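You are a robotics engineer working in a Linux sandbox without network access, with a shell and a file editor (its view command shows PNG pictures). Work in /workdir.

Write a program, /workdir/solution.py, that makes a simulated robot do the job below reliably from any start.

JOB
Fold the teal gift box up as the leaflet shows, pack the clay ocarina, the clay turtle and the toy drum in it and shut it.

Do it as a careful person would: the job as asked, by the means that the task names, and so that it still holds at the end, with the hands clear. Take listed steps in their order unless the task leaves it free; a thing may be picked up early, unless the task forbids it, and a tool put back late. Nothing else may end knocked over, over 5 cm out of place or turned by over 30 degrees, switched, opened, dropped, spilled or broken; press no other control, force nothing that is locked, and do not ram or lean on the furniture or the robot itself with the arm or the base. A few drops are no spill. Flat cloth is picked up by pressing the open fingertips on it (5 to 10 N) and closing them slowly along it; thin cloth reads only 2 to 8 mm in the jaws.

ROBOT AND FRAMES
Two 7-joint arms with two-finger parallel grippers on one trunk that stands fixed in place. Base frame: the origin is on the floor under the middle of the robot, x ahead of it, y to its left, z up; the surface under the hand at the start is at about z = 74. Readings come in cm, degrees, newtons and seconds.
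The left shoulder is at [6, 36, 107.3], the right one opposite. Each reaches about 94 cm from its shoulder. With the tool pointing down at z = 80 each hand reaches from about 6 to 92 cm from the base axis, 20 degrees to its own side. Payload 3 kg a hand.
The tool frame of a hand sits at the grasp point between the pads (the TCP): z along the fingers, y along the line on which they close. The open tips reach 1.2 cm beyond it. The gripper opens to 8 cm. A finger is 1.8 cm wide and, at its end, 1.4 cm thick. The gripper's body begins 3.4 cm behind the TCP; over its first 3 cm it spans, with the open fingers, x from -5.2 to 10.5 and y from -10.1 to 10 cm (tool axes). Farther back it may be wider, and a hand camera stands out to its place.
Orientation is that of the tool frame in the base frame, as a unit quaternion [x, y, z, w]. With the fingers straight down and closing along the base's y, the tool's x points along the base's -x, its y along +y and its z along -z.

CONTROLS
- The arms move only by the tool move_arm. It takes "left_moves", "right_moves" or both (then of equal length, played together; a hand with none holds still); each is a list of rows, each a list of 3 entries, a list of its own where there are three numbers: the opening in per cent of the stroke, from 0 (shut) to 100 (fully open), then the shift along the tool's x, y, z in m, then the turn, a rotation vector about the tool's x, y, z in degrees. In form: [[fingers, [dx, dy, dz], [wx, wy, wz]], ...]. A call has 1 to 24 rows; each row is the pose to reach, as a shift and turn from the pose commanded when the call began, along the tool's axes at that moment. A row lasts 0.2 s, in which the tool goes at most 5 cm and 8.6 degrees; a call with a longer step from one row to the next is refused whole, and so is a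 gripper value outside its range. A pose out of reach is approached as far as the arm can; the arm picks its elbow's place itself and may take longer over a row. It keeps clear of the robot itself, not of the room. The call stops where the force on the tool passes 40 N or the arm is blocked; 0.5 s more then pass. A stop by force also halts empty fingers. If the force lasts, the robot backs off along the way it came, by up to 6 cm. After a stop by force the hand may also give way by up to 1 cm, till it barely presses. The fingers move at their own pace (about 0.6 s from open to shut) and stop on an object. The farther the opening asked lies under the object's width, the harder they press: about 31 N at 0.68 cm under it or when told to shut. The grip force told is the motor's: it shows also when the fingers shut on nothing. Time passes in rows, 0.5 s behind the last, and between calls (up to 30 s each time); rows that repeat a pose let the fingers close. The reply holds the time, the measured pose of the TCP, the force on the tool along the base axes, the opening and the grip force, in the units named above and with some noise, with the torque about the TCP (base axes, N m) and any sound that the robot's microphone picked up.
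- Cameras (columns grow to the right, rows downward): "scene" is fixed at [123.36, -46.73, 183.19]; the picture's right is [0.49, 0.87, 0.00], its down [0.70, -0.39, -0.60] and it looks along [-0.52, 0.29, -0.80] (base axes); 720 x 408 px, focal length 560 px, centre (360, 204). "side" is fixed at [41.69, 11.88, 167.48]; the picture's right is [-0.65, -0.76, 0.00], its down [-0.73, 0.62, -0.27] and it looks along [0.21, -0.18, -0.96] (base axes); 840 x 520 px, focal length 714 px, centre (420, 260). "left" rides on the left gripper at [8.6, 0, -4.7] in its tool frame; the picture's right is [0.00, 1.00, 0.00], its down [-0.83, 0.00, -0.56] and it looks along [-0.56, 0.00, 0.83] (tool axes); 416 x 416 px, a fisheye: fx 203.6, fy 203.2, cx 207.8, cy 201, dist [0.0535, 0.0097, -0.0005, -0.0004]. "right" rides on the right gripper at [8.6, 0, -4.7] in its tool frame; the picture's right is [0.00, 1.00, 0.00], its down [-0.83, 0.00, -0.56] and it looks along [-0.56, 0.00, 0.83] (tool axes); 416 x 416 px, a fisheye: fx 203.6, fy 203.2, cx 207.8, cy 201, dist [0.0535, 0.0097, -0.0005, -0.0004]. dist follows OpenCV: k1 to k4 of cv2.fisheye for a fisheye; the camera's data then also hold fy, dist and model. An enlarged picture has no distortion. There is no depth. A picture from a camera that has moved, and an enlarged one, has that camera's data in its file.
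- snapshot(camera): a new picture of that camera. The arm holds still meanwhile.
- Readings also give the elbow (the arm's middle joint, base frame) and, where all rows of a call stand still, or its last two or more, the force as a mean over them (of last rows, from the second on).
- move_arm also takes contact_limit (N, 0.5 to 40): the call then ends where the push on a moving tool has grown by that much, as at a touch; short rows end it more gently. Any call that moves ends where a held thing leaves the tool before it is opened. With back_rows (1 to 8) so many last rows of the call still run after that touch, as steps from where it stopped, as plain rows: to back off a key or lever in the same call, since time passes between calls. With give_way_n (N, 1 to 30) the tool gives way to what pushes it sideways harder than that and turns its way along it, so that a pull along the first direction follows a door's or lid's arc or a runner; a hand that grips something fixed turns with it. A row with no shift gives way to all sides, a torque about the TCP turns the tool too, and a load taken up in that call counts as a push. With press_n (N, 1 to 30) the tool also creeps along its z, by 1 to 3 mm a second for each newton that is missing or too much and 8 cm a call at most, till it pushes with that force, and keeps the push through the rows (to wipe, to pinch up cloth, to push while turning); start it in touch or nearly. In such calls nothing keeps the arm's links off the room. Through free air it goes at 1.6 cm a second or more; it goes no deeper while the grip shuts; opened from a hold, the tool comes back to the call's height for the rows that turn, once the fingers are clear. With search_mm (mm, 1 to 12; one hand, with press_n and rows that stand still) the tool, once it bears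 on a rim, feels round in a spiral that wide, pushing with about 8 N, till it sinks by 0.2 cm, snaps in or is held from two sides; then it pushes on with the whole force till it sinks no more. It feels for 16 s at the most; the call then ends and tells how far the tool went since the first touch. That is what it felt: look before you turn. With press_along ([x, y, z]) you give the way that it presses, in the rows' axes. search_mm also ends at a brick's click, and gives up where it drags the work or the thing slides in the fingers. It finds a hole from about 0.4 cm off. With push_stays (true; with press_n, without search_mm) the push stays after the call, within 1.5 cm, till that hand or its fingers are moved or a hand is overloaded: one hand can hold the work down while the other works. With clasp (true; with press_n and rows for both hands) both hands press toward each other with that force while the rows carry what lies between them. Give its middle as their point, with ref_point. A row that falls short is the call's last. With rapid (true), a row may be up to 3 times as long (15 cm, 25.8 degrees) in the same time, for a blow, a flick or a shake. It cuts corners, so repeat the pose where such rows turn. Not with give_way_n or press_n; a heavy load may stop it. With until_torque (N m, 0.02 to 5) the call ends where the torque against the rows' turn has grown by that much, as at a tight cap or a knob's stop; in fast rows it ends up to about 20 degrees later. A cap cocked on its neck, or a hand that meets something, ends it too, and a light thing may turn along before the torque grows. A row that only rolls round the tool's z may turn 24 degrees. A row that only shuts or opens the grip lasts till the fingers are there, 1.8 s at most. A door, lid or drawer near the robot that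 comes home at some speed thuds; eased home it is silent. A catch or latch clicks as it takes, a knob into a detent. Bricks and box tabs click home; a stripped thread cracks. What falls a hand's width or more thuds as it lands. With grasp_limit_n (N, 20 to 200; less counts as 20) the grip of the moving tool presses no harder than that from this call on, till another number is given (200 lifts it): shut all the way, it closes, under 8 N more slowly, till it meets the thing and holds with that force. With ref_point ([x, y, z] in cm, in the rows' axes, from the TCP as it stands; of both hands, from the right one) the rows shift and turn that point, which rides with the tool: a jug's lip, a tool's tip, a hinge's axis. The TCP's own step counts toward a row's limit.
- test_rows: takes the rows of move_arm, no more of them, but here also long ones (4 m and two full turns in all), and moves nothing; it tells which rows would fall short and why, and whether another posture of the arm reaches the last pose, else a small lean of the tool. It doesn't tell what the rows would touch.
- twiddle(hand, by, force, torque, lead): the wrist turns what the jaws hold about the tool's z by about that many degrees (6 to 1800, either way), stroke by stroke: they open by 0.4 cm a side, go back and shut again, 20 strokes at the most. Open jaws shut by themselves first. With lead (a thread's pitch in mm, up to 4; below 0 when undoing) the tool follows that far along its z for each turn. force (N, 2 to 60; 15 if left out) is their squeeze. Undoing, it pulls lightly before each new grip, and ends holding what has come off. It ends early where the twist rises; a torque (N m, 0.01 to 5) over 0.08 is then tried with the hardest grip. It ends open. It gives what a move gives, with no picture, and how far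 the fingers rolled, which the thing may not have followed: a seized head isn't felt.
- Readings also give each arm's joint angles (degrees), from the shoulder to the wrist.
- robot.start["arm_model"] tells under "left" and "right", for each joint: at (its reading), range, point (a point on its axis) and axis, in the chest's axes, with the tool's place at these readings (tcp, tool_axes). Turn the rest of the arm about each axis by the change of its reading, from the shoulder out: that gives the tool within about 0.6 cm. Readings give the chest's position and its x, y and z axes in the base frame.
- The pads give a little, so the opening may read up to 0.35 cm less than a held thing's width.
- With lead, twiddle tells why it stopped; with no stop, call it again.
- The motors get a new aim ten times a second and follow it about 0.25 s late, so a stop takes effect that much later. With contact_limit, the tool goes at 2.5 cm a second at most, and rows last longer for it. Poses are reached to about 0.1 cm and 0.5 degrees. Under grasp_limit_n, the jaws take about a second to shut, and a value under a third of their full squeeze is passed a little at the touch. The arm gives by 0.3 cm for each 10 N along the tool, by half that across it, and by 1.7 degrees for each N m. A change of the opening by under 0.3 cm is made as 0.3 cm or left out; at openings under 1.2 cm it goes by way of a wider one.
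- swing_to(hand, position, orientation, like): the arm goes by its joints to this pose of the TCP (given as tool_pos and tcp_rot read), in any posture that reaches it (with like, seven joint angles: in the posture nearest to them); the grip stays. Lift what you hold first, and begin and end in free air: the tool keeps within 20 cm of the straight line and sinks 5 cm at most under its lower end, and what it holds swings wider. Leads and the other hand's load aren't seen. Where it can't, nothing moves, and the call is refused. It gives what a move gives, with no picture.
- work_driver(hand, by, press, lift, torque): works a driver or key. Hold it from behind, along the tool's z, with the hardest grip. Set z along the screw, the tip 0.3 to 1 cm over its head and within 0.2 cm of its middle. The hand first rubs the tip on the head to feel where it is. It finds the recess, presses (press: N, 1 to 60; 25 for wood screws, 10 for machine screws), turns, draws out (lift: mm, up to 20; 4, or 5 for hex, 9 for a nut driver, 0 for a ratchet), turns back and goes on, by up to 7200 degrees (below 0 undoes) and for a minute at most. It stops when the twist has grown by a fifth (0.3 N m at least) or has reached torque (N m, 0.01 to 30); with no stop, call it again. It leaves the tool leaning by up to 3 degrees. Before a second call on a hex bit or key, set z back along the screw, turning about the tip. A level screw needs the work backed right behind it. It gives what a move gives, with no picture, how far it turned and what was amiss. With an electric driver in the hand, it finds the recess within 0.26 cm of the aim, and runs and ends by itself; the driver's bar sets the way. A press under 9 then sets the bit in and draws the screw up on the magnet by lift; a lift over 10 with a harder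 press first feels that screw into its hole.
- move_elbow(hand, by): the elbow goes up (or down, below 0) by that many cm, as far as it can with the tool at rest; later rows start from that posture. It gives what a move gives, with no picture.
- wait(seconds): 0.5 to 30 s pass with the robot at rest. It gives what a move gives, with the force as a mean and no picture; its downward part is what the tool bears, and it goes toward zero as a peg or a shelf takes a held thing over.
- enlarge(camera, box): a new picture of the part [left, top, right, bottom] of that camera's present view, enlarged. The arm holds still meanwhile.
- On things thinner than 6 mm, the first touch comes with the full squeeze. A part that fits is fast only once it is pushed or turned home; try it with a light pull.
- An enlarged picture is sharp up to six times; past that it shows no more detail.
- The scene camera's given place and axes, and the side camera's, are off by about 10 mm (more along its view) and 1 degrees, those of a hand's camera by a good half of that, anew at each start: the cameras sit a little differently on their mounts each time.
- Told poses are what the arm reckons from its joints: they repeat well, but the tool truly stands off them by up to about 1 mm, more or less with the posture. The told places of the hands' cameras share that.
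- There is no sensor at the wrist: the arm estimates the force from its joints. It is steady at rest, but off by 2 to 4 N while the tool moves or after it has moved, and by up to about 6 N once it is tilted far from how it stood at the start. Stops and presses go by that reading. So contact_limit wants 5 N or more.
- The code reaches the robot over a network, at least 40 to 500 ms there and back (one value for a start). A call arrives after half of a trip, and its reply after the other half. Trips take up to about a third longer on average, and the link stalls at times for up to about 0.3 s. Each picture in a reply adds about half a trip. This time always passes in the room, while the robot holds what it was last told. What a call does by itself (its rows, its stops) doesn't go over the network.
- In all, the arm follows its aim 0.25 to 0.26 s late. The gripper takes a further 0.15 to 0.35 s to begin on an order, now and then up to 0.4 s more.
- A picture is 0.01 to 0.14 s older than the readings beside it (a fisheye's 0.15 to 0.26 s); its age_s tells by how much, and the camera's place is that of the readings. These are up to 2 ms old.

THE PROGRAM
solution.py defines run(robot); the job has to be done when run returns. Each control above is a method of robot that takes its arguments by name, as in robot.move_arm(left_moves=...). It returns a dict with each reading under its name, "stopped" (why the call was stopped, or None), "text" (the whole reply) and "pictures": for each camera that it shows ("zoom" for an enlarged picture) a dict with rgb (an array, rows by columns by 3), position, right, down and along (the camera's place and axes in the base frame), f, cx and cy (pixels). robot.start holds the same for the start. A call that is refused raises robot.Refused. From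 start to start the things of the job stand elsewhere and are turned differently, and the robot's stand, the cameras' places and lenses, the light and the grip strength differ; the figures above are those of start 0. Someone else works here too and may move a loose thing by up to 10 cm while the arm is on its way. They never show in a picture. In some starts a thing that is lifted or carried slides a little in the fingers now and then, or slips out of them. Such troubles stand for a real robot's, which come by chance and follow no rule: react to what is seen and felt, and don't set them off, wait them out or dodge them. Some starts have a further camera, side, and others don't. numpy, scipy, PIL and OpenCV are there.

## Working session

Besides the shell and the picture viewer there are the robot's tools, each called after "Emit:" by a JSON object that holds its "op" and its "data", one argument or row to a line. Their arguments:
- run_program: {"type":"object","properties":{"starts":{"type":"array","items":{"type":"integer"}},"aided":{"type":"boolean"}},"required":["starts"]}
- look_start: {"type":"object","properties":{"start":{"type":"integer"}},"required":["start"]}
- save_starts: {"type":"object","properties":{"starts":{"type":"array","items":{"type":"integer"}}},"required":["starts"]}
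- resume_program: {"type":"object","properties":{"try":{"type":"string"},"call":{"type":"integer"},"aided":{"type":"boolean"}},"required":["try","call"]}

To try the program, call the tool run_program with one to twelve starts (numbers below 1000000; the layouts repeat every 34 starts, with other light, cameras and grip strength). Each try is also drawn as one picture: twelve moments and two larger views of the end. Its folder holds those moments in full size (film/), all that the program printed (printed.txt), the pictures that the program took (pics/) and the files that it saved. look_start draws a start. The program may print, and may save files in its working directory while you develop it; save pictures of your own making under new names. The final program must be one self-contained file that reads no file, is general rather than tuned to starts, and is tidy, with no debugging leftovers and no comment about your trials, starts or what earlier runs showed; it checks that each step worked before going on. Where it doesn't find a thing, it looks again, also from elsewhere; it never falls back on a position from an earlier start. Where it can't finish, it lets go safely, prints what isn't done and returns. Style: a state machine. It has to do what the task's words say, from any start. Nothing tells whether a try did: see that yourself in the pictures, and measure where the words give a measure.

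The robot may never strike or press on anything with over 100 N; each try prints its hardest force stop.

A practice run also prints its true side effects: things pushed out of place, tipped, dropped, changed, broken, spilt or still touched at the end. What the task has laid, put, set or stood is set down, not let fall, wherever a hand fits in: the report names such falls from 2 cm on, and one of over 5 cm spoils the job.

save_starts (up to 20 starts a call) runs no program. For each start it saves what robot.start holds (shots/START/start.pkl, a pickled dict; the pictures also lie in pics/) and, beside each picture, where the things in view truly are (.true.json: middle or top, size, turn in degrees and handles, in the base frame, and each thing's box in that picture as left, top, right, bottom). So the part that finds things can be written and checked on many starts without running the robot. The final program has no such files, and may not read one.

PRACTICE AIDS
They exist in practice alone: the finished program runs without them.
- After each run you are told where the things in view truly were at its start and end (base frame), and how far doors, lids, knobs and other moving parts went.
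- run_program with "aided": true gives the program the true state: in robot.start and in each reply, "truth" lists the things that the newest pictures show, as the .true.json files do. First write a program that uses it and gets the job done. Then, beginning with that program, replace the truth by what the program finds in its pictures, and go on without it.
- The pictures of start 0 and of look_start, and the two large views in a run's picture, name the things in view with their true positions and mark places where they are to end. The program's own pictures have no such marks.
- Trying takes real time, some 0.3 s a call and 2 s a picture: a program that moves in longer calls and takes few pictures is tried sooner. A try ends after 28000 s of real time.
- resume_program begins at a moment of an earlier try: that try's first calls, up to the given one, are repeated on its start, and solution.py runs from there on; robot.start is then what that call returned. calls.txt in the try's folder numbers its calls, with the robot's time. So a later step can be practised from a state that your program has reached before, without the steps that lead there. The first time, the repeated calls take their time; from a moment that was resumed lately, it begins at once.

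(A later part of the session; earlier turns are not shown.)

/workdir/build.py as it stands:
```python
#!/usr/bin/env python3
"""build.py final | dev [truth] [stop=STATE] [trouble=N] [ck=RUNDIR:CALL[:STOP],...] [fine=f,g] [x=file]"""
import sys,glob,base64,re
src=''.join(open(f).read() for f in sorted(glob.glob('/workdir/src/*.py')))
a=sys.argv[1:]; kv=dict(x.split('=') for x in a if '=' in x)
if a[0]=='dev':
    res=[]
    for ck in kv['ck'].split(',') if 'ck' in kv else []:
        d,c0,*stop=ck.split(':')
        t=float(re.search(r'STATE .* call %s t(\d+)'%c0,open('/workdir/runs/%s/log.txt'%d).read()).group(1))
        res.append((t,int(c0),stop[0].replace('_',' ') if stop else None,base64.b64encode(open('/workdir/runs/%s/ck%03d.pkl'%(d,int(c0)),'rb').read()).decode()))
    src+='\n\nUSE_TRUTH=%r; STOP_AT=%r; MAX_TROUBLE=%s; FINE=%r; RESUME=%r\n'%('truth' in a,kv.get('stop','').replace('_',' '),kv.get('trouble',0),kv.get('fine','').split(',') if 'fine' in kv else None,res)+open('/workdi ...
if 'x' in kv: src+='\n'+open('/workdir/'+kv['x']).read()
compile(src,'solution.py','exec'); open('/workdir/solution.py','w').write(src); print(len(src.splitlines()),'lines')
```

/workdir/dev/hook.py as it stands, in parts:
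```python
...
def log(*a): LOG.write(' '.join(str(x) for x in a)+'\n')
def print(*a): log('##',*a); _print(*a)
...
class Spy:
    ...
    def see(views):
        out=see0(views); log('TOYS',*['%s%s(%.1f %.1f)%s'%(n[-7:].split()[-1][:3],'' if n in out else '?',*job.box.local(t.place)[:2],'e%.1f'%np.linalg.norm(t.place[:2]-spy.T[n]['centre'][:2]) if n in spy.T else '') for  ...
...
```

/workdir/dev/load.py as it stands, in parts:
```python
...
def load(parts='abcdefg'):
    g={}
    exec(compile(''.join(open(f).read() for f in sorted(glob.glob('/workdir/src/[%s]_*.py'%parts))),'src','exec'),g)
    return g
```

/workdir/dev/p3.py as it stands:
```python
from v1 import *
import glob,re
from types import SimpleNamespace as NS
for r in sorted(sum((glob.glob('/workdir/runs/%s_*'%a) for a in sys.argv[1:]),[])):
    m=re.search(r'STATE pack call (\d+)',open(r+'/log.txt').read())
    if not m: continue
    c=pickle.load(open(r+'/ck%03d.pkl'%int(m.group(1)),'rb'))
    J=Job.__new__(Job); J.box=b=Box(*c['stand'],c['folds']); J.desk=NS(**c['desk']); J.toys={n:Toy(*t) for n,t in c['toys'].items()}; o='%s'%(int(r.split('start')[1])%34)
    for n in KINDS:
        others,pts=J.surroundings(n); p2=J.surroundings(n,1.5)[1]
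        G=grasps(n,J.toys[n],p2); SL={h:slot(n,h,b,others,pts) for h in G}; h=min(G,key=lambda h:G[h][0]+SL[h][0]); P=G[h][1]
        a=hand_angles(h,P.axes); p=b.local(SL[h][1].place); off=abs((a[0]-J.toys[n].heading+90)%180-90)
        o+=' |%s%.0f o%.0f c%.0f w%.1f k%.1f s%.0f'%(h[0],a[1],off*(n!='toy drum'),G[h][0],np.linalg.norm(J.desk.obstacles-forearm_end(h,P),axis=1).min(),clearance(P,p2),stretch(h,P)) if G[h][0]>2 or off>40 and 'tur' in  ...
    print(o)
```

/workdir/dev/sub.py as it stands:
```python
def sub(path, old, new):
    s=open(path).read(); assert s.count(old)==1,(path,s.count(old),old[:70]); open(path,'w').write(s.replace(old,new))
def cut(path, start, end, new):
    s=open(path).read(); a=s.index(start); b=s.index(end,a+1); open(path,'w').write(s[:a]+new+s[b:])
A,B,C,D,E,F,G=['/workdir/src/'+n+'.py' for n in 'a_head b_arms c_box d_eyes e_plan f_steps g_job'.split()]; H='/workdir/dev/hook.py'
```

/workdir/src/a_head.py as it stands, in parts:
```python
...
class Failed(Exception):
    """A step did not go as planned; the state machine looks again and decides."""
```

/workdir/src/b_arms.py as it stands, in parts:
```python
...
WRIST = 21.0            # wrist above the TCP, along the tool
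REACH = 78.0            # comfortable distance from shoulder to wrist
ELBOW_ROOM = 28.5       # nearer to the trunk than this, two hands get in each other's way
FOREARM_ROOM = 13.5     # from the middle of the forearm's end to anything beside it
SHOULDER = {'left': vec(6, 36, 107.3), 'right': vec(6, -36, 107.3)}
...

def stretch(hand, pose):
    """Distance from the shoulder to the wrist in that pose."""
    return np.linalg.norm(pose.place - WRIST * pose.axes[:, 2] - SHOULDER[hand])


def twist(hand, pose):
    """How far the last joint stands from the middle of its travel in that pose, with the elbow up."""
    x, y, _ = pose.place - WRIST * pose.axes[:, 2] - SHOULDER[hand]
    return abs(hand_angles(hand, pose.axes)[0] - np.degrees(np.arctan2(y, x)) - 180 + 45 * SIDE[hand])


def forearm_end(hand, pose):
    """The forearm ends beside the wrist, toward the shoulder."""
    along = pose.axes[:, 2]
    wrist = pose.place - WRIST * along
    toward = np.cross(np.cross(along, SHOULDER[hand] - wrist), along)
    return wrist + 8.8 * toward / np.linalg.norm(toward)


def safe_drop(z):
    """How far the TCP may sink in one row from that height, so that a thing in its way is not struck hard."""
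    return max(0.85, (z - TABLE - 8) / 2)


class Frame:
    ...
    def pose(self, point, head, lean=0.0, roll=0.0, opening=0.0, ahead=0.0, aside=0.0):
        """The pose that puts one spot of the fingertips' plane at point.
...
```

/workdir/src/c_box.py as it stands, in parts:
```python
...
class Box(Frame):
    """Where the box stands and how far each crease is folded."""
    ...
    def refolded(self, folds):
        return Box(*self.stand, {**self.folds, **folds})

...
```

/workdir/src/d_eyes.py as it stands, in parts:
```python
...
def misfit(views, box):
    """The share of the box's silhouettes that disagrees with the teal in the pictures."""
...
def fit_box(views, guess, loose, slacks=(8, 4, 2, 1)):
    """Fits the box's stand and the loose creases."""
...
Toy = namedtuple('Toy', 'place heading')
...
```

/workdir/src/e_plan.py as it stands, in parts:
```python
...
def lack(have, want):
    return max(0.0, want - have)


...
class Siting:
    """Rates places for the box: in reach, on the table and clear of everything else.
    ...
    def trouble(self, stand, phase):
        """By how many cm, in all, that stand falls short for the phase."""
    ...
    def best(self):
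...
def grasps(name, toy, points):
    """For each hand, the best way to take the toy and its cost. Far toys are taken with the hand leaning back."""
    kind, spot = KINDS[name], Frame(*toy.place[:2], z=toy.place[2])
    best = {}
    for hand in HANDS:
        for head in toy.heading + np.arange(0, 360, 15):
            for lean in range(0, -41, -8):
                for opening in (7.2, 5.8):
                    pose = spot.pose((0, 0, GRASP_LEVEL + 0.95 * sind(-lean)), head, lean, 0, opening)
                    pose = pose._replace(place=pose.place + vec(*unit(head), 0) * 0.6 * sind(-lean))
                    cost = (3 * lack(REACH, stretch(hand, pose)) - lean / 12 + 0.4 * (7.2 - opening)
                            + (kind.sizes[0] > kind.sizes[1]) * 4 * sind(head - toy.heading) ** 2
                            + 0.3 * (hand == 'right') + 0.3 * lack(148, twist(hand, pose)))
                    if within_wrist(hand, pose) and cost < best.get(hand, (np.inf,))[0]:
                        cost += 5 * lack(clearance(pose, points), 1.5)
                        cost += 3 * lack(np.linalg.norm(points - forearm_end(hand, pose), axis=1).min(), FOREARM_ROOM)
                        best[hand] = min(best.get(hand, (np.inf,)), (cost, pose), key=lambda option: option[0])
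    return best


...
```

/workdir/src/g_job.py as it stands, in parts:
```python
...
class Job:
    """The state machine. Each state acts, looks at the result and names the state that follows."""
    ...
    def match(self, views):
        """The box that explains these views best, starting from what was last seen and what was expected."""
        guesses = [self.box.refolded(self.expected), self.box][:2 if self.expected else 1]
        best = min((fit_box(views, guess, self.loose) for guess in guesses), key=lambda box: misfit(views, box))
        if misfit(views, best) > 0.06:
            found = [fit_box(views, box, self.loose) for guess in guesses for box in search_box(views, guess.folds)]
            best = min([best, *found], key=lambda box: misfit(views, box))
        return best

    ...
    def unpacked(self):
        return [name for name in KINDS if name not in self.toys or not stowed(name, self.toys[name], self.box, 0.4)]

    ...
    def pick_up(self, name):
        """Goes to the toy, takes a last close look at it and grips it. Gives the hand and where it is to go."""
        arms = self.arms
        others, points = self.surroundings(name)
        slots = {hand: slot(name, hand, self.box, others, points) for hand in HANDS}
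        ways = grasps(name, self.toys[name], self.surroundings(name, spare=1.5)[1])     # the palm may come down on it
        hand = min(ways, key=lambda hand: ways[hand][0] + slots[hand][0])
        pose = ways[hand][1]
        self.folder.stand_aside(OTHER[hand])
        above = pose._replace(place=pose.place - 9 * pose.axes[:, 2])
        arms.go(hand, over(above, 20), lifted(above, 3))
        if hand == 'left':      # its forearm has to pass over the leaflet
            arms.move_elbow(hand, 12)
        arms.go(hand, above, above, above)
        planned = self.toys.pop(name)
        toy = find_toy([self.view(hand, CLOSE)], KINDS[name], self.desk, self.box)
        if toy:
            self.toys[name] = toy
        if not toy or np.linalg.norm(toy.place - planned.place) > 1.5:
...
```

```bash
cd /workdir; cat > dev/p6.py <<'EOF'
from v1 import *
import glob,re
from types import SimpleNamespace as NS
seen=set()
for r in sorted(sum((glob.glob('/workdir/runs/%s_*'%a) for a in sys.argv[1:]),[])):
    L=int(r.split('start')[1])%34
    t=open(r+'/log.txt').read(); o='%2d'%L
    for st,ph in (('place','tray'),('back wall','lid'),('shut','shut')):
        m=re.search(r'STATE %s call (\d+)'%st,t)
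        if not m: continue
        c=pickle.load(open(r+'/ck%03d.pkl'%int(m.group(1)),'rb'))
        J=Job.__new__(Job); J.box=b=Box(*c['stand'],c['folds']); J.desk=NS(**c['desk']); J.toys={n:Toy(*t) for n,t in c['toys'].items()}
        S=Siting(b,ph,J.desk,{n:t for n,t in J.toys.items() if n in J.unpacked()}); g=S.best()
        o+=' | %s now %.1f best (%.1f %.1f) %.1f'%(ph,S.trouble(b.stand,ph),*g[:2],S.trouble(g,ph))
    print(o)
EOF
cd dev; python3 p6.py 065 068 075 079 > /tmp/p6_old.txt; cd ..; PYTHONPATH=dev python3 - <<'EOF'
from sub import *
cut(B,"def stretch(hand, pose):","def twist(hand, pose):","")
sub(B,'''    return wrist + 8.8 * toward / np.linalg.norm(toward)
''','''    return wrist + 8.8 * toward / np.linalg.norm(toward)


def stretch(hand, pose):
    """Distance from the shoulder to the forearm's end in that pose."""
    return np.linalg.norm(forearm_end(hand, pose) - SHOULDER[hand])
''')
sub(B,"REACH = 78.0            # comfortable distance from shoulder to wrist\n","REACH, FULL_REACH = 69.4, 71.7      # from the shoulder to the forearm's end: with ease, and at the most\n")
sub(E,"""                    cost = (3 * lack(REACH, stretch(hand, pose)) - lean / 12 + 0.4 * (7.2 - opening)
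""","""                    span = stretch(hand, pose)
                    cost = (1.5 * lack(REACH, span) + 20 * lack(FULL_REACH, span) - lean / 12 + 0.4 * (7.2 - opening)
""")
sub(G,"""        pose = ways[hand][1]
""","""        pose = ways[hand][1]
        if stretch(hand, pose) > FULL_REACH + 1:
            raise Failed('the %s is out of reach' % name)
""")
EOF
cd dev; python3 p6.py 065 068 075 079 > /tmp/p6_new.txt;  python3 p3.py 065 068 075 079 085 > /tmp/p3_new3.txt; python3 - <<'EOF'
import re
for a,b in zip(open('/tmp/p6_old.txt'),open('/tmp/p6_new.txt')):
    x=[float(v) for v in re.findall(r'-?\d+\.\d',a)]; y=[float(v) for v in re.findall(r'-?\d+\.\d',b)]
    if max(abs(p-q) for p,q in zip(x,y))>0.6: print(a,b,sep='')
EOF
paste -d'\n' /tmp/p3_new.txt /tmp/p3_new3.txt | grep -E "l-[1-4]|r-[1-4]"; grep -n "REACH" ../src/*.py
```

```text
23 | tray now 7.4 best (55.5 -12.5) 0.0 | lid now 5.0 best (66.0 -12.0) 0.0 | shut now 10.8 best (58.0 -5.0) 0.0
23 | tray now 7.3 best (55.5 -12.5) 0.0 | lid now 5.0 best (66.0 -12.0) 0.0 | shut now 11.3 best (58.0 -4.0) 0.0

29 | tray now 15.9 best (56.5 -12.5) 0.0 | lid now 5.7 best (61.0 -2.5) 0.1 | shut now 2.1 best (59.5 -2.0) 0.0
29 | tray now 15.7 best (56.5 -12.5) 0.0 | lid now 5.7 best (61.0 -2.5) 0.1 | shut now 2.7 best (59.0 -2.0) 0.0

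33 | tray now 10.7 best (57.5 -14.5) 0.0 | lid now 3.2 best (61.0 -4.5) 0.1 | shut now 4.4 best (58.0 -5.0) 0.0
33 | tray now 10.6 best (57.5 -15.5) 0.0 | lid now 3.2 best (61.0 -4.5) 0.1 | shut now 4.9 best (58.0 -4.0) 0.0

 3 | tray now 0.0 best (55.5 -8.5) 0.0 | lid now 5.4 best (61.5 2.5) 0.0 | shut now 0.7 best (61.0 2.0) 0.0
 3 | tray now 0.0 best (55.5 -7.5) 0.3 | lid now 5.4 best (61.5 3.5) 0.0 | shut now 1.3 best (60.5 2.0) 0.0

 7 | tray now 20.3 best (55.5 -8.5) 0.0 | lid now 5.5 best (61.0 -0.5) 0.1 | shut now 1.8 best (60.0 -1.0) 0.0
 7 | tray now 20.1 best (55.5 -7.5) 0.3 | lid now 5.5 best (61.0 -0.5) 0.1 | shut now 2.5 best (60.0 0.5) 0.0

11 | tray now 14.0 best (56.0 -10.0) 0.0 | lid now 5.8 best (61.5 2.5) 0.0 | shut now 0.9 best (61.0 2.0) 0.0
11 | tray now 13.8 best (56.0 -9.5) 0.1 | lid now 5.8 best (61.0 3.0) 0.1 | shut now 1.6 best (60.5 2.5) 0.0

 8 | tray now 5.4 best (56.5 -12.5) 0.0 | lid now 3.9 best (61.0 -5.5) 0.1 | shut now 3.6 best (58.0 -5.0) 0.0
 8 | tray now 5.2 best (56.0 -9.5) 0.1 | lid now 3.9 best (61.0 -5.5) 0.1 | shut now 4.1 best (58.0 -4.0) 0.0

10 | tray now 26.3 best (57.0 -14.0) 0.0 | lid now 3.4 best (61.0 -9.0) 0.1 | shut now 5.2 best (57.0 -7.0) 0.0
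10 | tray now 25.8 best (57.0 -14.0) 0.0 | lid now 3.4 best (61.0 -9.0) 0.1 | shut now 5.7 best (57.0 -6.0) 0.0

14 | tray now 12.5 best (58.5 -18.5) 0.0 | lid now 2.4 best (61.0 -9.5) 0.1 | shut now 5.5 best (57.0 -7.0) 0.0
14 | tray now 12.3 best (58.5 -18.5) 0.0 | lid now 2.4 best (61.0 -9.5) 0.1 | shut now 6.0 best (57.0 -6.0) 0.0

17 | tray now 11.5 best (56.0 -10.0) 0.0 | lid now 5.3 best (61.0 -1.5) 0.1 | shut now 1.7 best (60.0 -1.0) 0.0
17 | tray now 11.2 best (56.0 -9.5) 0.1 | lid now 5.3 best (61.0 -1.5) 0.1 | shut now 2.2 best (59.0 -2.0) 0.0

18 | tray now 16.7 best (56.0 -10.0) 0.0 | lid now 3.7 best (61.0 1.0) 0.1 | shut now 0.7 best (60.5 0.5) 0.0
18 | tray now 16.5 best (56.0 -9.5) 0.1 | lid now 3.7 best (61.0 1.0) 0.1 | shut now 1.3 best (60.0 0.5) 0.0

30 | tray now 0.0 best (56.5 -12.5) 0.0 | lid now 4.6 best (61.0 -7.5) 0.1 | shut now 4.2 best (58.0 -5.0) 0.0
30 | tray now 0.0 best (56.5 -12.5) 0.0 | lid now 4.6 best (61.0 -7.5) 0.1 | shut now 4.6 best (58.0 -4.0) 0.0

33 | tray now 10.3 best (57.5 -14.5) 0.0 | lid now 3.3 best (61.0 -5.5) 0.1 | shut now 3.2 best (58.0 -5.0) 0.0
33 | tray now 10.2 best (57.5 -14.5) 0.0 | lid now 3.3 best (61.0 -5.5) 0.1 | shut now 3.7 best (58.0 -4.0) 0.0

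20 | tray now 19.4 best (57.0 -13.0) 0.0 | lid now 4.7 best (61.0 -2.0) 0.1 | shut now 2.0 best (59.5 -2.0) 0.0
20 | tray now 19.1 best (57.5 -14.5) 0.0 | lid now 4.7 best (61.0 -2.0) 0.1 | shut now 2.5 best (59.0 -2.0) 0.0

21 | tray now 10.2 best (56.0 -10.0) 0.0 | lid now 5.6 best (61.0 -2.5) 0.1 | shut now 2.3 best (59.0 -3.0) 0.0
21 | tray now 10.0 best (56.0 -9.5) 0.1 | lid now 5.6 best (61.0 -2.5) 0.1 | shut now 2.9 best (59.0 -2.0) 0.0

28 | tray now 0.0 best (56.0 -10.0) 0.0 | lid now 5.1 best (61.0 -7.0) 0.1 | shut now 4.0 best (58.0 -5.0) 0.0
28 | tray now 0.0 best (56.0 -9.5) 0.1 | lid now 5.1 best (61.0 -7.0) 0.1 | shut now 4.5 best (58.0 -4.0) 0.0

32 | tray now 2.3 best (57.5 -14.5) 0.0 | lid now 3.2 best (61.0 -5.0) 0.1 | shut now 2.7 best (59.0 -3.0) 0.0
32 | tray now 2.1 best (57.5 -14.5) 0.0 | lid now 3.2 best (61.0 -5.0) 0.1 | shut now 3.2 best (58.0 -4.0) 0.0

 2 | tray now 7.9 best (55.5 -8.5) 0.0 | lid now 5.7 best (61.0 -3.5) 0.1 | shut now 2.5 best (59.0 -3.0) 0.0
 2 | tray now 7.8 best (55.5 -7.5) 0.3 | lid now 5.7 best (61.0 -3.5) 0.1 | shut now 3.1 best (58.0 -4.0) 0.0

4 |l-40 o15 c5 w16.0 k1.3 s78 |l |l
4 |l-40 o15 c5 w16.0 k1.3 s70 |l |l
23 |l-24 o30 c3 w18.6 k1.8 s76 |r |r-24 o0 c2 w34.5 k1.6 s49
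23 |l-24 o30 c3 w18.6 k1.8 s68 |r |r-24 o0 c2 w34.5 k1.6 s41
29 |l-24 o60 c5 w20.0 k3.9 s77 |l |l
29 |l-24 o60 c5 w20.0 k3.9 s69 |l |l
33 |l-40 o45 c6 w15.4 k1.5 s78 |r |r-40 o0 c27 w22.8 k0.8 s84
33 |l-40 o45 c7 w15.4 k1.5 s70 |r |r-40 o0 c161 w22.3 k0.0 s79
0 |l-16 o45 c3 w17.7 k1.9 s78 |l |l
0 |l-16 o30 c3 w16.9 k1.4 s70 |l |l
13 |l-32 o0 c3 w20.2 k1.7 s75 |l |r
13 |l-32 o0 c3 w20.2 k1.7 s68 |l |r
14 |r-24 o15 c3 w27.5 k5.4 s77 |l |r
14 |r-24 o15 c3 w27.5 k5.4 s69 |l |r
17 |l-24 o0 c4 w21.1 k1.9 s71 |l |l
25 |l-32 o30 c4 w18.5 k1.8 s72 |l |l
25 |l-32 o30 c4 w18.5 k1.8 s65 |l |l
33 |l-40 o45 c6 w15.2 k1.7 s78 |r0 o0 c2 w19.6 k1.3 s78 |r
33 |l-40 o45 c6 w15.2 k1.7 s70 |r |r
20 |l-32 o75 c8 w13.8 k1.7 s79 |l |l
20 |l-32 o75 c9 w13.8 k1.7 s71 |r |l
22 |l-24 o45 c4 w13.7 k3.4 s77 |l0 o30 c3 w15.5 k1.3 s64 |r-32 o0 c4 w17.4 k1.4 s69
22 |l-24 o45 c4 w13.7 k3.4 s69 |l0 o30 c3 w15.5 k1.3 s56 |r-32 o0 c4 w17.4 k1.4 s60
4 |l-40 o15 c5 w16.2 k1.3 s78 |l |l
4 |l-40 o15 c5 w16.2 k1.3 s70 |l |l
26 |l-32 o75 c6 w13.6 k2.6 s77 |l |r
26 |l-32 o75 c8 w13.6 k2.6 s70 |l |r
../src/b_arms.py:8:REACH, FULL_REACH = 69.4, 71.7      # from the shoulder to the forearm's end: with ease, and at the most
../src/e_plan.py:98:                + sum(lack(REACH, stretch(hand, pose)) for hand, pose in poses)
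../src/e_plan.py:142:                    cost = (1.5 * lack(REACH, span) + 20 * lack(FULL_REACH, span) - lean / 12 + 0.4 * (7.2 - opening)
../src/e_plan.py:173:                cost = (base + 3 * lack(REACH, stretch(hand, pose))
../src/f_steps.py:157:        if max(stretch(hand, pose) for hand in HANDS for pose in ways[hand]) > REACH + 1.5:
../src/g_job.py:261:        if stretch(hand, pose) > FULL_REACH + 1:Traceback (most recent call last):
  File "/workdir/dev/p3.py", line 5, in <module>
    m=re.search(r'STATE pack call (\d+)',open(r+'/log.txt').read())
                                         ~~~~^^^^^^^^^^^^^^
FileNotFoundError: [Errno 2] No such file or directory: '/workdir/runs/085_start102/log.txt'
```

```bash
cd /workdir; PYTHONPATH=dev python3 - <<'EOF'
from sub import *
sub(B,"REACH, FULL_REACH = 69.4, 71.7 ","REACH, FULL_REACH = 69.6, 71.7 ")
EOF
grep -E "TOYS|STATE pack|^##" runs/065_start67/log.txt | cut -c1-150 | tail -22; ./build.py dev ck=085_start124:348,085_start121:247:pack,085_start134:210:wings,085_start124:287:shut trouble=2
```

```text
TOYS oca?(24.6 -26.0)e0.3 tur(23.5 -11.5)e0.5 dru(21.5 -3.8)e0.1
TOYS oca?(24.9 -25.8)e0.3 tur(23.6 -11.3)e0.5 dru(21.4 -3.6)e0.1
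TOYS oca?(25.0 -25.6)e0.3 tur(23.5 -11.2)e0.5 dru(21.4 -3.6)e0.1
TOYS oca?(24.2 -25.5)e0.3 tur(22.8 -11.0)e0.6 dru(20.7 -3.4)e0.1
TOYS oca?(24.0 -25.6)e0.3 tur(22.7 -11.1)e0.5 dru(20.6 -3.5)e0.1
TOYS oca(12.9 -23.2)e0.3 tur(12.2 -8.7)e0.6 dru(10.6 -1.0)e0.1
TOYS oca(13.4 -22.6)e0.4 tur(12.6 -8.2)e0.6 dru(10.9 -0.5)e0.1
TOYS oca(13.2 -22.5)e0.3 tur(12.6 -8.0)e0.6 dru(-26.5 -40.6)e54.9
TOYS oca(13.2 -22.5)e0.4 tur(12.6 -8.0)e0.6 dru?(-26.6 -40.5)e54.9
TOYS oca(13.2 -22.5)e0.4 tur(12.6 -8.1)e0.7 dru?(-26.7 -40.4)e54.9
STATE pack call 276 t586
TOYS tur(12.5 -8.1)e0.6 dru?(-26.7 -40.3)e54.9 oca(-5.3 1.0)e0.2
STATE pack call 292 t613
TOYS tur(14.6 -6.8)e0.6 dru(12.7 0.8)e0.3 oca(-2.8 1.8)e0.2
STATE pack call 308 t640
TOYS dru(12.8 0.8)e0.4 oca(-2.5 1.7)e0.4 tur(3.0 1.7)e0.3
STATE pack call 326 t674
TOYS oca(-2.8 1.8)e0.2 tur(3.0 1.6)e0.3 dru(0.5 -3.2)e0.2
STATE pack call 341 t703
TOYS oca(-2.8 1.8)e0.2 tur(3.0 1.6)e0.3 dru(0.4 -3.2)e0.1
TOYS oca?(-3.0 2.4)e1.0 tur?(2.8 2.3)e0.5 dru(10.5 11.7)e18.1
## The box is folded, packed and shut.
1808 lines
```

Emit:
{"op": "resume_program", "data": {
  "try": "085_start134",
  "call": 210,
  "aided": true
}}

```text
start 134: the program ran to its end; ended at 584 s after 21 calls; force stops 0; side effects: none; picture: runs/095_start134/film.png
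truly, at the start (base frame, cm): teal gift box middle [62.4, -11.9, 74.1], turned 68.0 degrees; clay ocarina middle [53.5, 12.7, 75.1], turned -72.0 degrees; teal gift box inside top [62.2, -11.8, 74.3], turned 68.0 degrees; clay turtle middle [72.9, 5.3, 75.1], turned -174.0 degrees; toy drum middle [60.9, 13.1, 75.1], turned -83.0 degrees; leaflet middle [60.5, 28.2, 87.3], turned 2.0 degrees; teal gift box left side middle [58.5, -21.3, 74.1], turned to -0.0 degrees (shut 90.0, open 0.0); teal gift box left back ear middle [49.6, -17.7, 74.1], turned to 0.0 degrees (shut 90.0, open 0.0); teal gift box left front ear middle [67.5, -25.0, 74.1], turned to -0.0 degrees (shut 90.0, open 0.0); teal gift box left lid wing middle [41.1, -13.1, 74.1], turned to 0.0 degrees (shut 90.0, open 0.0); teal gift box back wall middle [53.4, -8.2, 74.1], turned to -0.0 degrees (shut 90.0, open 0.0); teal gift box front wall middle [71.4, -15.6, 74.1], turned to -0.0 degrees (shut 90.0, open 0.0); teal gift box wall top middle [74.1, -16.7, 74.1], turned to -0.0 degrees (shut 90.0, open 0.0); teal gift box lid middle [44.9, -4.7, 74.1], turned to 0.0 degrees (shut 90.0, open 0.0); teal gift box inner wall middle [76.7, -17.7, 74.1], turned to 0.0 degrees (shut 90.0, open 0.0); teal gift box right side middle [66.2, -2.4, 74.1], turned to -0.0 degrees (shut 90.0, open 0.0)
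truly, at the end (base frame, cm): teal gift box middle [61.4, -1.8, 74.1], turned 89.0 degrees; clay ocarina middle [53.5, 12.7, 75.1], turned -72.0 degrees; teal gift box inside top [61.3, -1.8, 74.3], turned 89.0 degrees; clay turtle middle [72.9, 5.3, 75.1], turned -174.0 degrees; toy drum middle [60.9, 13.1, 75.1], turned -83.0 degrees; teal gift box left lid wing middle [43.4, -10.6, 79.7], turned to 0.2 degrees (shut 90.0, open 0.0); teal gift box right lid wing middle [43.7, 7.6, 79.7], turned to 0.1 degrees (shut 90.0, open 0.0); leaflet middle [60.5, 28.2, 87.3], turned 2.0 degrees; teal gift box lid flap middle [37.4, -1.4, 84.7], turned to 47.7 degrees (shut 90.0, open 0.0); teal gift box left back ear middle [54.4, -6.5, 76.7], turned to 87.5 degrees (shut 90.0, open 0.0); teal gift box right back ear middle [54.6, 3.1, 76.6], turned to 87.8 degrees (shut 90.0, open 0.0); teal gift box left side middle [61.3, -9.4, 76.7], turned to 90.0 degrees (shut 90.0, open 0.0); teal gift box right side middle [61.6, 5.8, 76.7], turned to 91.3 degrees (shut 90.0, open 0.0); teal gift box lid middle [43.8, -1.5, 79.6], turned to -0.2 degrees (shut 90.0, open 0.0); teal gift box back wall middle [52.0, -1.6, 75.3], turned to 27.6 degrees (shut 90.0, open 0.0); teal gift box wall top middle [68.3, -1.9, 79.3], turned to 85.6 degrees (shut 90.0, open 0.0)
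truly, parts that move: teal gift box left side turns from 90 (shut) to 0 (open) degrees: -0 at the start, -0 to 151.2 on the way, 90 at the end; teal gift box left back ear turns from 90 (shut) to 0 (open) degrees: 0 at the start, -42.6 to 164.5 on the way, 87.5 at the end; teal gift box left front ear turns from 90 (shut) to 0 (open) degrees: -0 at the start, -42.7 to 163.8 on the way, 89.6 at the end; teal gift box left lid wing turns from 90 (shut) to 0 (open) degrees: 0 at the start, 0 to 0.2 on the way, 0.2 at the end; teal gift box back wall turns from 90 (shut) to 0 (open) degrees: -0 at the start, -0.8 to 87.7 on the way, 27.6 at the end; teal gift box front wall turns from 90 (shut) to 0 (open) degrees: -0 at the start, -0 to 90.5 on the way, 89.5 at the end; teal gift box wall top turns from 90 (shut) to 0 (open) degrees: -0 at the start, -0 to 98.4 on the way, 85.6 at the end; teal gift box lid turns from 90 (shut) to 0 (open) degrees: 0 at the start, -0.2 to 10.7 on the way, -0.2 at the end
The box is folded, packed and shut.
```

Emit:
{"op": "resume_program", "data": {
  "try": "085_start121",
  "call": 247,
  "aided": true
}}

```text
start 121: the program ran to its end; ended at 623 s after 33 calls; force stops 0; side effects: none; picture: runs/096_start121/film.png
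truly, at the start (base frame, cm): teal gift box middle [60.6, -15.6, 74.1], turned 65.0 degrees; clay ocarina middle [74.8, 1.7, 75.1], turned 136.0 degrees; teal gift box inside top [60.5, -15.6, 74.3], turned 65.0 degrees; clay turtle middle [56.4, 7.9, 75.1], turned 87.0 degrees; toy drum middle [48.9, 7.9, 75.1], turned -38.0 degrees; leaflet middle [58.5, 22.9, 87.3], turned 0.0 degrees; teal gift box left side middle [56.3, -24.9, 74.1], turned to -0.0 degrees (shut 90.0, open 0.0); teal gift box left back ear middle [47.5, -20.8, 74.1], turned to 0.0 degrees (shut 90.0, open 0.0); teal gift box left front ear middle [65.1, -29.0, 74.1], turned to -0.0 degrees (shut 90.0, open 0.0); teal gift box back wall middle [51.8, -11.5, 74.1], turned to -0.0 degrees (shut 90.0, open 0.0); teal gift box front wall middle [69.4, -19.8, 74.1], turned to -0.0 degrees (shut 90.0, open 0.0); teal gift box left lid wing middle [39.3, -15.7, 74.1], turned to 0.0 degrees (shut 90.0, open 0.0); teal gift box wall top middle [72.0, -21.0, 74.1], turned to -0.0 degrees (shut 90.0, open 0.0); teal gift box right back ear middle [56.2, -2.3, 74.1], turned to 0.0 degrees (shut 90.0, open 0.0); teal gift box lid middle [43.5, -7.6, 74.1], turned to 0.0 degrees (shut 90.0, open 0.0); teal gift box inner wall middle [74.6, -22.2, 74.1], turned to -0.0 degrees (shut 90.0, open 0.0)
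truly, at the end (base frame, cm): teal gift box middle [61.5, -9.7, 74.1], turned 89.0 degrees; clay ocarina middle [74.8, 1.7, 75.1], turned 136.0 degrees; teal gift box inside top [61.3, -9.7, 74.3], turned 89.0 degrees; clay turtle middle [56.4, 7.9, 75.1], turned 87.0 degrees; toy drum middle [48.9, 7.9, 75.1], turned -38.0 degrees; teal gift box right lid wing middle [44.4, -2.3, 81.1], turned to 93.8 degrees (shut 90.0, open 0.0); teal gift box left lid wing middle [44.1, -16.3, 81.1], turned to 97.0 degrees (shut 90.0, open 0.0); leaflet middle [58.5, 22.9, 87.3], turned 0.0 degrees; teal gift box right back ear middle [54.5, -4.8, 76.7], turned to 85.3 degrees (shut 90.0, open 0.0); teal gift box left back ear middle [54.3, -14.4, 76.7], turned to 85.7 degrees (shut 90.0, open 0.0); teal gift box lid flap middle [37.1, -9.2, 84.1], turned to 48.0 degrees (shut 90.0, open 0.0); teal gift box right side middle [61.6, -2.1, 76.7], turned to 90.5 degrees (shut 90.0, open 0.0); teal gift box left side middle [61.3, -17.4, 76.7], turned to 90.7 degrees (shut 90.0, open 0.0); teal gift box lid middle [43.7, -9.3, 79.2], turned to -0.3 degrees (shut 90.0, open 0.0); teal gift box back wall middle [52.0, -9.5, 75.3], turned to 25.8 degrees (shut 90.0, open 0.0); teal gift box wall top middle [68.3, -9.9, 79.3], turned to 83.7 degrees (shut 90.0, open 0.0)
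truly, parts that move: teal gift box left side turns from 90 (shut) to 0 (open) degrees: -0 at the start, -0 to 151.2 on the way, 90.7 at the end; teal gift box left back ear turns from 90 (shut) to 0 (open) degrees: 0 at the start, -42.9 to 162.9 on the way, 85.7 at the end; teal gift box left front ear turns from 90 (shut) to 0 (open) degrees: -0 at the start, -42.9 to 163.1 on the way, 89.6 at the end; teal gift box back wall turns from 90 (shut) to 0 (open) degrees: -0 at the start, -0.6 to 89.5 on the way, 25.8 at the end; teal gift box front wall turns from 90 (shut) to 0 (open) degrees: -0 at the start, -0 to 90.5 on the way, 89.5 at the end; teal gift box left lid wing turns from 90 (shut) to 0 (open) degrees: 0 at the start, 0 to 172 on the way, 97 at the end; teal gift box wall top turns from 90 (shut) to 0 (open) degrees: -0 at the start, -0 to 98.1 on the way, 83.7 at the end; teal gift box right back ear turns from 90 (shut) to 0 (open) degrees: 0 at the start, -44.2 to 161.9 on the way, 85.3 at the end
The box is folded, packed and shut.
```

Emit:
{"op": "resume_program", "data": {
  "try": "085_start124",
  "call": 348,
  "aided": true
}}

```text
start 124: the program ran to its end; ended at 791 s after 28 calls; force stops 0; side effects: none; picture: runs/097_start124/film.png
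truly, at the start (base frame, cm): teal gift box middle [69.8, -14.3, 74.1], turned 92.0 degrees; clay ocarina middle [83.7, 5.3, 75.1], turned 147.0 degrees; teal gift box inside top [69.7, -14.3, 74.3], turned 92.0 degrees; clay turtle middle [61.6, 4.7, 75.1], turned 1.0 degrees; toy drum middle [44.4, 2.0, 75.1], turned 168.0 degrees; leaflet middle [55.9, 23.6, 87.3], turned -2.0 degrees; teal gift box left lid wing middle [50.8, -24.0, 74.1], turned to 0.0 degrees (shut 90.0, open 0.0); teal gift box left back ear middle [60.4, -24.8, 74.1], turned to 0.0 degrees (shut 90.0, open 0.0); teal gift box lid middle [50.9, -14.8, 74.1], turned to 0.0 degrees (shut 90.0, open 0.0); teal gift box back wall middle [60.1, -14.6, 74.1], turned to -0.0 degrees (shut 90.0, open 0.0); teal gift box left side middle [70.1, -24.5, 74.1], turned to -0.0 degrees (shut 90.0, open 0.0); teal gift box lid flap middle [42.2, -15.1, 74.1], turned to 0.0 degrees (shut 90.0, open 0.0); teal gift box right lid wing middle [50.4, -5.7, 74.1], turned to 0.0 degrees (shut 90.0, open 0.0); teal gift box right back ear middle [59.9, -4.4, 74.1], turned to 0.0 degrees (shut 90.0, open 0.0); teal gift box left front ear middle [79.8, -24.3, 74.1], turned to -0.0 degrees (shut 90.0, open 0.0); teal gift box right side middle [69.6, -4.1, 74.1], turned to -0.0 degrees (shut 90.0, open 0.0)
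truly, at the end (base frame, cm): teal gift box middle [56.8, -7.3, 74.1], turned 90.0 degrees; clay ocarina middle [55.7, -9.5, 75.4], turned -98.0 degrees; teal gift box inside top [56.6, -7.3, 74.3], turned 90.0 degrees; clay turtle middle [59.1, -5.1, 75.4], turned -91.0 degrees; toy drum middle [54.4, -3.5, 75.4], turned 158.0 degrees; leaflet middle [55.9, 23.5, 87.3], turned -2.0 degrees; teal gift box right lid wing middle [56.4, -0.2, 77.1], turned to 92.2 degrees (shut 90.0, open 0.0); teal gift box left lid wing middle [56.3, -14.4, 77.1], turned to 93.0 degrees (shut 90.0, open 0.0); teal gift box right side middle [56.9, 0.3, 76.7], turned to 90.2 degrees (shut 90.0, open 0.0); teal gift box left side middle [56.7, -14.9, 76.7], turned to 90.4 degrees (shut 90.0, open 0.0); teal gift box lid middle [56.1, -7.3, 79.0], turned to 94.1 degrees (shut 90.0, open 0.0); teal gift box right back ear middle [50.0, -2.5, 76.7], turned to 89.5 degrees (shut 90.0, open 0.0); teal gift box wall top middle [63.7, -7.4, 79.3], turned to 82.5 degrees (shut 90.0, open 0.0); teal gift box left back ear middle [49.9, -12.0, 76.7], turned to 89.5 degrees (shut 90.0, open 0.0); teal gift box left front ear middle [63.6, -12.1, 76.7], turned to 89.6 degrees (shut 90.0, open 0.0); teal gift box right front ear middle [63.7, -2.6, 76.7], turned to 89.6 degrees (shut 90.0, open 0.0)
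truly, parts that move: teal gift box left lid wing turns from 90 (shut) to 0 (open) degrees: 0 at the start, 0 to 171.9 on the way, 93 at the end; teal gift box left back ear turns from 90 (shut) to 0 (open) degrees: 0 at the start, -47 to 164.7 on the way, 89.5 at the end; teal gift box lid turns from 90 (shut) to 0 (open) degrees: 0 at the start, -0.8 to 94.1 on the way, 94.1 at the end; teal gift box back wall turns from 90 (shut) to 0 (open) degrees: -0 at the start, -0.3 to 90.5 on the way, 86.6 at the end; teal gift box left side turns from 90 (shut) to 0 (open) degrees: -0 at the start, -0 to 152.5 on the way, 90.4 at the end; teal gift box lid flap turns from 90 (shut) to 0 (open) degrees: 0 at the start, 0 to 102.1 on the way, 85.6 at the end; teal gift box right lid wing turns from 90 (shut) to 0 (open) degrees: 0 at the start, 0 to 170.7 on the way, 92.2 at the end; teal gift box right back ear turns from 90 (shut) to 0 (open) degrees: 0 at the start, -39.6 to 162.6 on the way, 89.5 at the end
The box is folded, packed and shut.
```

```bash
cd /workdir; f() { cut -c1-130 runs/$1/log.txt | grep -v -E "views_from|rise/|resync|^FULL|TOYS| swing " | sed 's/hardest press.*//'; }; f 095_start134 | grep -E "raise_back|grip|LOOK"; f 096_start121 | grep -E "push_over|LOOK"; f 097_start124 | grep -E "tuck_flap|press_lid|LOOK"
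```

```text
  218 t545 raise_back/send  L(3.02 26.52 1.30|1 1 1|7.8) f=45
  219 t550 raise_back/send  L(3.03 25.71 1.58|2 3 -1|1.0) l=2 f=69
  220 t551 grip/send  L(2.93 25.37 1.68|-0 -1 0|0.3) f=86
  221 t557 raise_back/send  L(3.00 17.94 16.19|-1 -1 -2|0.3) box 0.0 -0.1 t3 l=11 f=48
  222 t562 raise_back/send  L(3.02 4.79 19.79|-0 3 -1|0.3) box 0.0 -0.1 t3 bw=88 l=8 f=6
  223 t568 raise_back/send  L(3.03 23.45 8.42|1 2 3|0.3) bw=23 l=2 f=95
  224 t570 raise_back/send  L(3.01 23.49 10.77|0 -0 -0|7.0) f=48
  225 t571 raise_back/send  L(3.05 23.44 17.76|1 1 -0|7.0) bw=28
LOOK 231 (61.5 -1.6 89.1) mis 0.042 cpu 0.3 err -0.17 0.06 0.1 bw=25/28 l=2/-0 f=47/48 lw=2/0 rw=1/0
  268 t594 push_over/send  R(-12.08 20.25 0.21|-2 0 0|0.0) box 0.1 0.7 t26 
  269 t599 push_over/send  R(-5.57 20.22 2.03|-4 -0 5|0.0) box 0.1 0.7 t26 rw=143
  270 t600 push_over/send  R(-5.36 20.23 1.77|-4 -1 4|0.0) box 0.1 0.7 t26 rw=149
  271 t604 push_over/send  R(-4.93 20.20 0.61|-5 0 10|0.0) box 0.1 0.7 t26 rw=172
  272 t607 push_over/send  R(-8.88 20.26 3.09|1 -1 -0|0.0) box 0.1 0.7 t26 rw=97
LOOK 280 (61.5 -9.7 88.7) mis 0.046 cpu 0.3 err 0.03 -0.00 -0.3 bw=25/26 l=1/-0 f=47/48 lw=97/94 rw=99/97
  361 t762 tuck_flap/send  R(-0.05 10.08 4.07|-2 -2 -1|8.0) box 0.1 0.3 t0  
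  362 t764 tuck_flap/send  R(-0.03 8.17 4.12|-2 2 -1|8.0) f=70 
  363 t766 tuck_flap/send  L(2.96 -3.75 11.50|-0 -4 2|3.4) f=83 l=56 
  364 t768 tuck_flap/send  L(3.00 -4.00 9.02|1 -6 4|3.0) f=101 l=69 
  365 t770 tuck_flap/send*  L(3.05 -4.18 8.30|-1 -3 2|3.0) l=72 
  367 t774 tuck_flap/send  L(2.96 -5.50 7.65|-1 -1 0|4.6) box 0.1 -0.3 t0 MOVED ocarina 0.6 0.1 MOVED turtle 0.7 0.2 f=93 l=82 har
  368 t776 tuck_flap/send  R(-20.06 14.10 14.12|-1 -3 -2|8.0) box 0.1 -0.3 t0  
  369 t780 press_lid/send  L(2.99 -5.67 5.37|-2 -2 2|4.6) box 0.1 -0.3 t0 f=86 l=94 
  370 t781 press_lid/send  L(2.96 -5.64 6.85|-1 -1 0|4.6) box 0.1 -0.3 t0  
LOOK 376 (56.9 -7.3 89.6) mis 0.060 cpu 1.6 err -0.01 0.14 -0.4 bw=87/87 l=93/94 f=60/86 lw=98/92 rw=96/93
```

```bash
cd /workdir; grep -E "^  36[4-7] " runs/097_start124/log.txt | cut -c1-420; grep -h "tuck_flap/send" runs/0[67]*/log.txt | grep -oE " f=1?[0-9]{2} " | grep -E "f=(9[5-9]|1[0-9][0-9])" | sort | uniq -c | tr '\n' ' '
```

```text
  364 t768 tuck_flap/send  L(3.00 -4.00 9.02|1 -6 4|3.0) f=101 l=69 hardest press of base, trunk or arm so far: 31 N
  365 t770 tuck_flap/send*  L(3.05 -4.18 8.30|-1 -3 2|3.0) l=72 hardest press of base, trunk or arm so far: 31 N stopped in row 2 (left hand): the held thing left the tool; the commanded pose is now the measured one
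  366 t771 send/send  L(3.05 -4.37 7.09|-1 -4 4|3.0) l=79 hardest press of base, trunk or arm so far: 31 N
  367 t774 tuck_flap/send  L(2.96 -5.50 7.65|-1 -1 0|4.6) box 0.1 -0.3 t0 MOVED ocarina 0.6 0.1 MOVED turtle 0.7 0.2 f=93 l=82 hardest press of base, trunk or arm so far: 31 N
      2  f=100        1  f=101        2  f=102        1  f=108        1  f=109        1  f=96        1  f=97        1  f=98        1  f=99  
```

```bash
cd /workdir; echo "TUCKS=(92,128)" > dev/x11.py; ./build.py dev ck=085_start124:348 trouble=2 x=dev/x11.py
```

```text
1810 lines
```

Emit:
{"op": "resume_program", "data": {
  "try": "085_start124",
  "call": 348,
  "aided": true
}}

```text
start 124: the program ran to its end; ended at 826 s after 44 calls; force stops 0; side effects: none; picture: runs/098_start124/film.png
truly, at the start (base frame, cm): teal gift box middle [69.8, -14.3, 74.1], turned 92.0 degrees; clay ocarina middle [83.7, 5.3, 75.1], turned 147.0 degrees; teal gift box inside top [69.7, -14.3, 74.3], turned 92.0 degrees; clay turtle middle [61.6, 4.7, 75.1], turned 1.0 degrees; toy drum middle [44.4, 2.0, 75.1], turned 168.0 degrees; leaflet middle [55.9, 23.6, 87.3], turned -2.0 degrees; teal gift box left lid wing middle [50.8, -24.0, 74.1], turned to 0.0 degrees (shut 90.0, open 0.0); teal gift box left back ear middle [60.4, -24.8, 74.1], turned to 0.0 degrees (shut 90.0, open 0.0); teal gift box lid middle [50.9, -14.8, 74.1], turned to 0.0 degrees (shut 90.0, open 0.0); teal gift box back wall middle [60.1, -14.6, 74.1], turned to -0.0 degrees (shut 90.0, open 0.0); teal gift box left side middle [70.1, -24.5, 74.1], turned to -0.0 degrees (shut 90.0, open 0.0); teal gift box lid flap middle [42.2, -15.1, 74.1], turned to 0.0 degrees (shut 90.0, open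 0.0); teal gift box right lid wing middle [50.4, -5.7, 74.1], turned to 0.0 degrees (shut 90.0, open 0.0); teal gift box right back ear middle [59.9, -4.4, 74.1], turned to 0.0 degrees (shut 90.0, open 0.0); teal gift box left front ear middle [79.8, -24.3, 74.1], turned to -0.0 degrees (shut 90.0, open 0.0); teal gift box right side middle [69.6, -4.1, 74.1], turned to -0.0 degrees (shut 90.0, open 0.0)
truly, at the end (base frame, cm): teal gift box middle [57.5, -7.2, 74.1], turned 89.0 degrees; clay ocarina middle [56.5, -9.5, 75.4], turned -98.0 degrees; teal gift box inside top [57.4, -7.2, 74.3], turned 89.0 degrees; clay turtle middle [59.9, -5.1, 75.4], turned -90.0 degrees; toy drum middle [55.0, -3.5, 75.4], turned 158.0 degrees; leaflet middle [55.9, 23.5, 87.3], turned -2.0 degrees; teal gift box left lid wing middle [57.0, -14.3, 77.0], turned to 93.1 degrees (shut 90.0, open 0.0); teal gift box right lid wing middle [57.1, -0.1, 77.0], turned to 92.3 degrees (shut 90.0, open 0.0); teal gift box left side middle [57.5, -14.9, 76.7], turned to 90.4 degrees (shut 90.0, open 0.0); teal gift box right side middle [57.6, 0.4, 76.7], turned to 90.2 degrees (shut 90.0, open 0.0); teal gift box lid middle [56.8, -7.2, 78.9], turned to 95.1 degrees (shut 90.0, open 0.0); teal gift box wall top middle [64.4, -7.3, 79.3], turned to 82.7 degrees (shut 90.0, open 0.0); teal gift box left back ear middle [50.6, -11.9, 76.7], turned to 89.5 degrees (shut 90.0, open 0.0); teal gift box right back ear middle [50.7, -2.4, 76.7], turned to 89.5 degrees (shut 90.0, open 0.0); teal gift box inner wall middle [64.0, -7.3, 76.8], turned to 96.5 degrees (shut 90.0, open 0.0); teal gift box lid flap middle [63.6, -7.3, 76.5], turned to 84.6 degrees (shut 90.0, open 0.0)
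truly, parts that move: teal gift box left lid wing turns from 90 (shut) to 0 (open) degrees: 0 at the start, 0 to 93.9 on the way, 93.1 at the end; teal gift box left back ear turns from 90 (shut) to 0 (open) degrees: 0 at the start, 0 to 90 on the way, 89.5 at the end; teal gift box lid turns from 90 (shut) to 0 (open) degrees: 0 at the start, -0.7 to 95.1 on the way, 95.1 at the end; teal gift box back wall turns from 90 (shut) to 0 (open) degrees: -0 at the start, -0 to 90.5 on the way, 87.7 at the end; teal gift box left side turns from 90 (shut) to 0 (open) degrees: -0 at the start, -0 to 90.4 on the way, 90.4 at the end; teal gift box lid flap turns from 90 (shut) to 0 (open) degrees: 0 at the start, 0 to 124.2 on the way, 84.6 at the end; teal gift box right lid wing turns from 90 (shut) to 0 (open) degrees: 0 at the start, 0 to 93 on the way, 92.3 at the end; teal gift box right back ear turns from 90 (shut) to 0 (open) degrees: 0 at the start, 0 to 90 on the way, 89.5 at the end
Trouble with shut: the left hand fell short of its pose
The box is folded, packed and shut.
```

```bash
cd /workdir; cat > lg.sh <<'EOF'
#!/bin/bash
# lg.sh RUN PATTERN
grep -v -E "views_from|rise/|resync|^FULL|TOYS| swing " /workdir/runs/$1*/log.txt | sed 's/hardest press of base, trunk or arm so far: [0-9]* N//' | grep -E "${2:-.}" | cut -c1-${3:-150}
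EOF
chmod +x lg.sh; ./lg.sh 098 "tuck_flap|press_lid|LOOK|##|send/send|END"
```

```text
  361 t762 tuck_flap/send  R(-0.02 10.04 4.12|-2 -2 -1|8.0) box 0.1 0.4 t0  
  362 t764 tuck_flap/send  R(-0.03 8.15 4.19|-2 3 -1|8.0) f=70 l=48 
  363 t766 tuck_flap/send  L(3.02 -3.81 11.54|0 -4 2|3.4) f=83 l=55 
  364 t768 tuck_flap/send  L(3.06 -4.38 9.06|0 -4 2|3.4) l=68 
  365 t769 tuck_flap/send*  L(3.01 -4.69 8.12|1 -2 11|3.4) l=72 
  366 t772 tuck_flap/send  L(2.97 -3.48 8.91|-2 -5 4|2.5) MOVED turtle 0.6 0.2 f=122 bw=85 
  367 t774 tuck_flap/send  L(3.02 -3.88 7.05|-2 -6 3|2.4) f=124 l=80 
  368 t777 tuck_flap/send  L(3.00 -5.34 7.52|-1 -1 -0|4.6) box 0.2 -1.0 t0 MOVED ocarina 1.2 0.1 MOVED turtle 0.8 0.1 MOVED drum 1.0 0.2 f=93 l=82 
  369 t779 tuck_flap/send  R(-20.06 14.05 14.21|-0 -3 0|8.0) box 0.2 -1.0 t0  
  370 t782 press_lid/send  L(2.99 -5.52 5.23|-1 -1 3|4.6) box 0.2 -1.0 t0 f=85 l=95 
  371 t784 press_lid/send  L(3.01 -5.52 6.69|-0 -1 0|4.6) box 0.2 -1.0 t0  
LOOK 377 (57.5 -7.0 -0.7) mis 0.056 cpu 1.7 err 0.04 -0.18 -89.7 bw=94/88 l=83/95 f=59/85 lw=98/92 rw=96/93
  378 t800 press_lid/send  R(-2.92 -5.47 9.79|-2 1 -0|4.6)  
  379 t805 press_lid/send  R(-2.95 -5.63 5.66|-2 -1 -1|4.6)  
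  380 t806 press_lid/send  R(-2.96 -5.62 5.42|-2 -1 -1|4.6)  
  381 t808 press_lid/send  R(-2.92 -5.60 6.95|-2 -0 -4|4.6)  
LOOK 385 (57.5 -7.3 89.6) mis 0.065 cpu 1.6 err 0.08 0.00 0.6 bw=91/88 l=87/95 f=69/85 lw=98/92 rw=96/93
  386 t816 press_lid/send  L(0.81 12.31 26.68|0 -1 1|7.4)  q [26.2, 8.2, 22.0, 116.9, -4.7, 55.0, 38.2] [8.9, 36.4, 20.8, 73.7, -12.8, 72.4, -149.3] l
## Trouble with shut: the left hand fell short of its pose
LOOK 392 (57.6 -7.0 -0.6) mis 0.062 cpu 1.6 err 0.07 -0.17 -89.6 bw=92/88 l=98/95 f=70/85 lw=98/92 rw=96/93
## The box is folded, packed and shut.
END t825 rw=93 lw=92 rbe=90 lbe=90 f=85 rs=90 ls=90 l=95 bw=88 wt=83 iw=96 fw=90
```

```bash
cd /workdir; PYTHONPATH=dev python3 - <<'EOF'
from sub import *
sub(G,'''        guesses = [self.box.refolded(self.expected), self.box][:2 if self.expected else 1]
        best = min((fit_box(views, guess, self.loose) for guess in guesses), key=lambda box: misfit(views, box))
''','''        def doubt(box):
            """A shut box looks much the same from every side, so a large turn has to be plain to see."""
            return misfit(views, box) + abs((box.stand[2] - self.box.stand[2] + 180) % 360 - 180) / 1000

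        guesses = [self.box.refolded(self.expected), self.box][:2 if self.expected else 1]
        best = min((fit_box(views, guess, self.loose) for guess in guesses), key=doubt)
''')
sub(G,"best = min([best, *found], key=lambda box: misfit(views, box))","best = min([best, *found], key=doubt)")
EOF
./build.py dev ck=085_start134:210:pack,085_start124:287:shut trouble=2
```

```text
1812 lines
```

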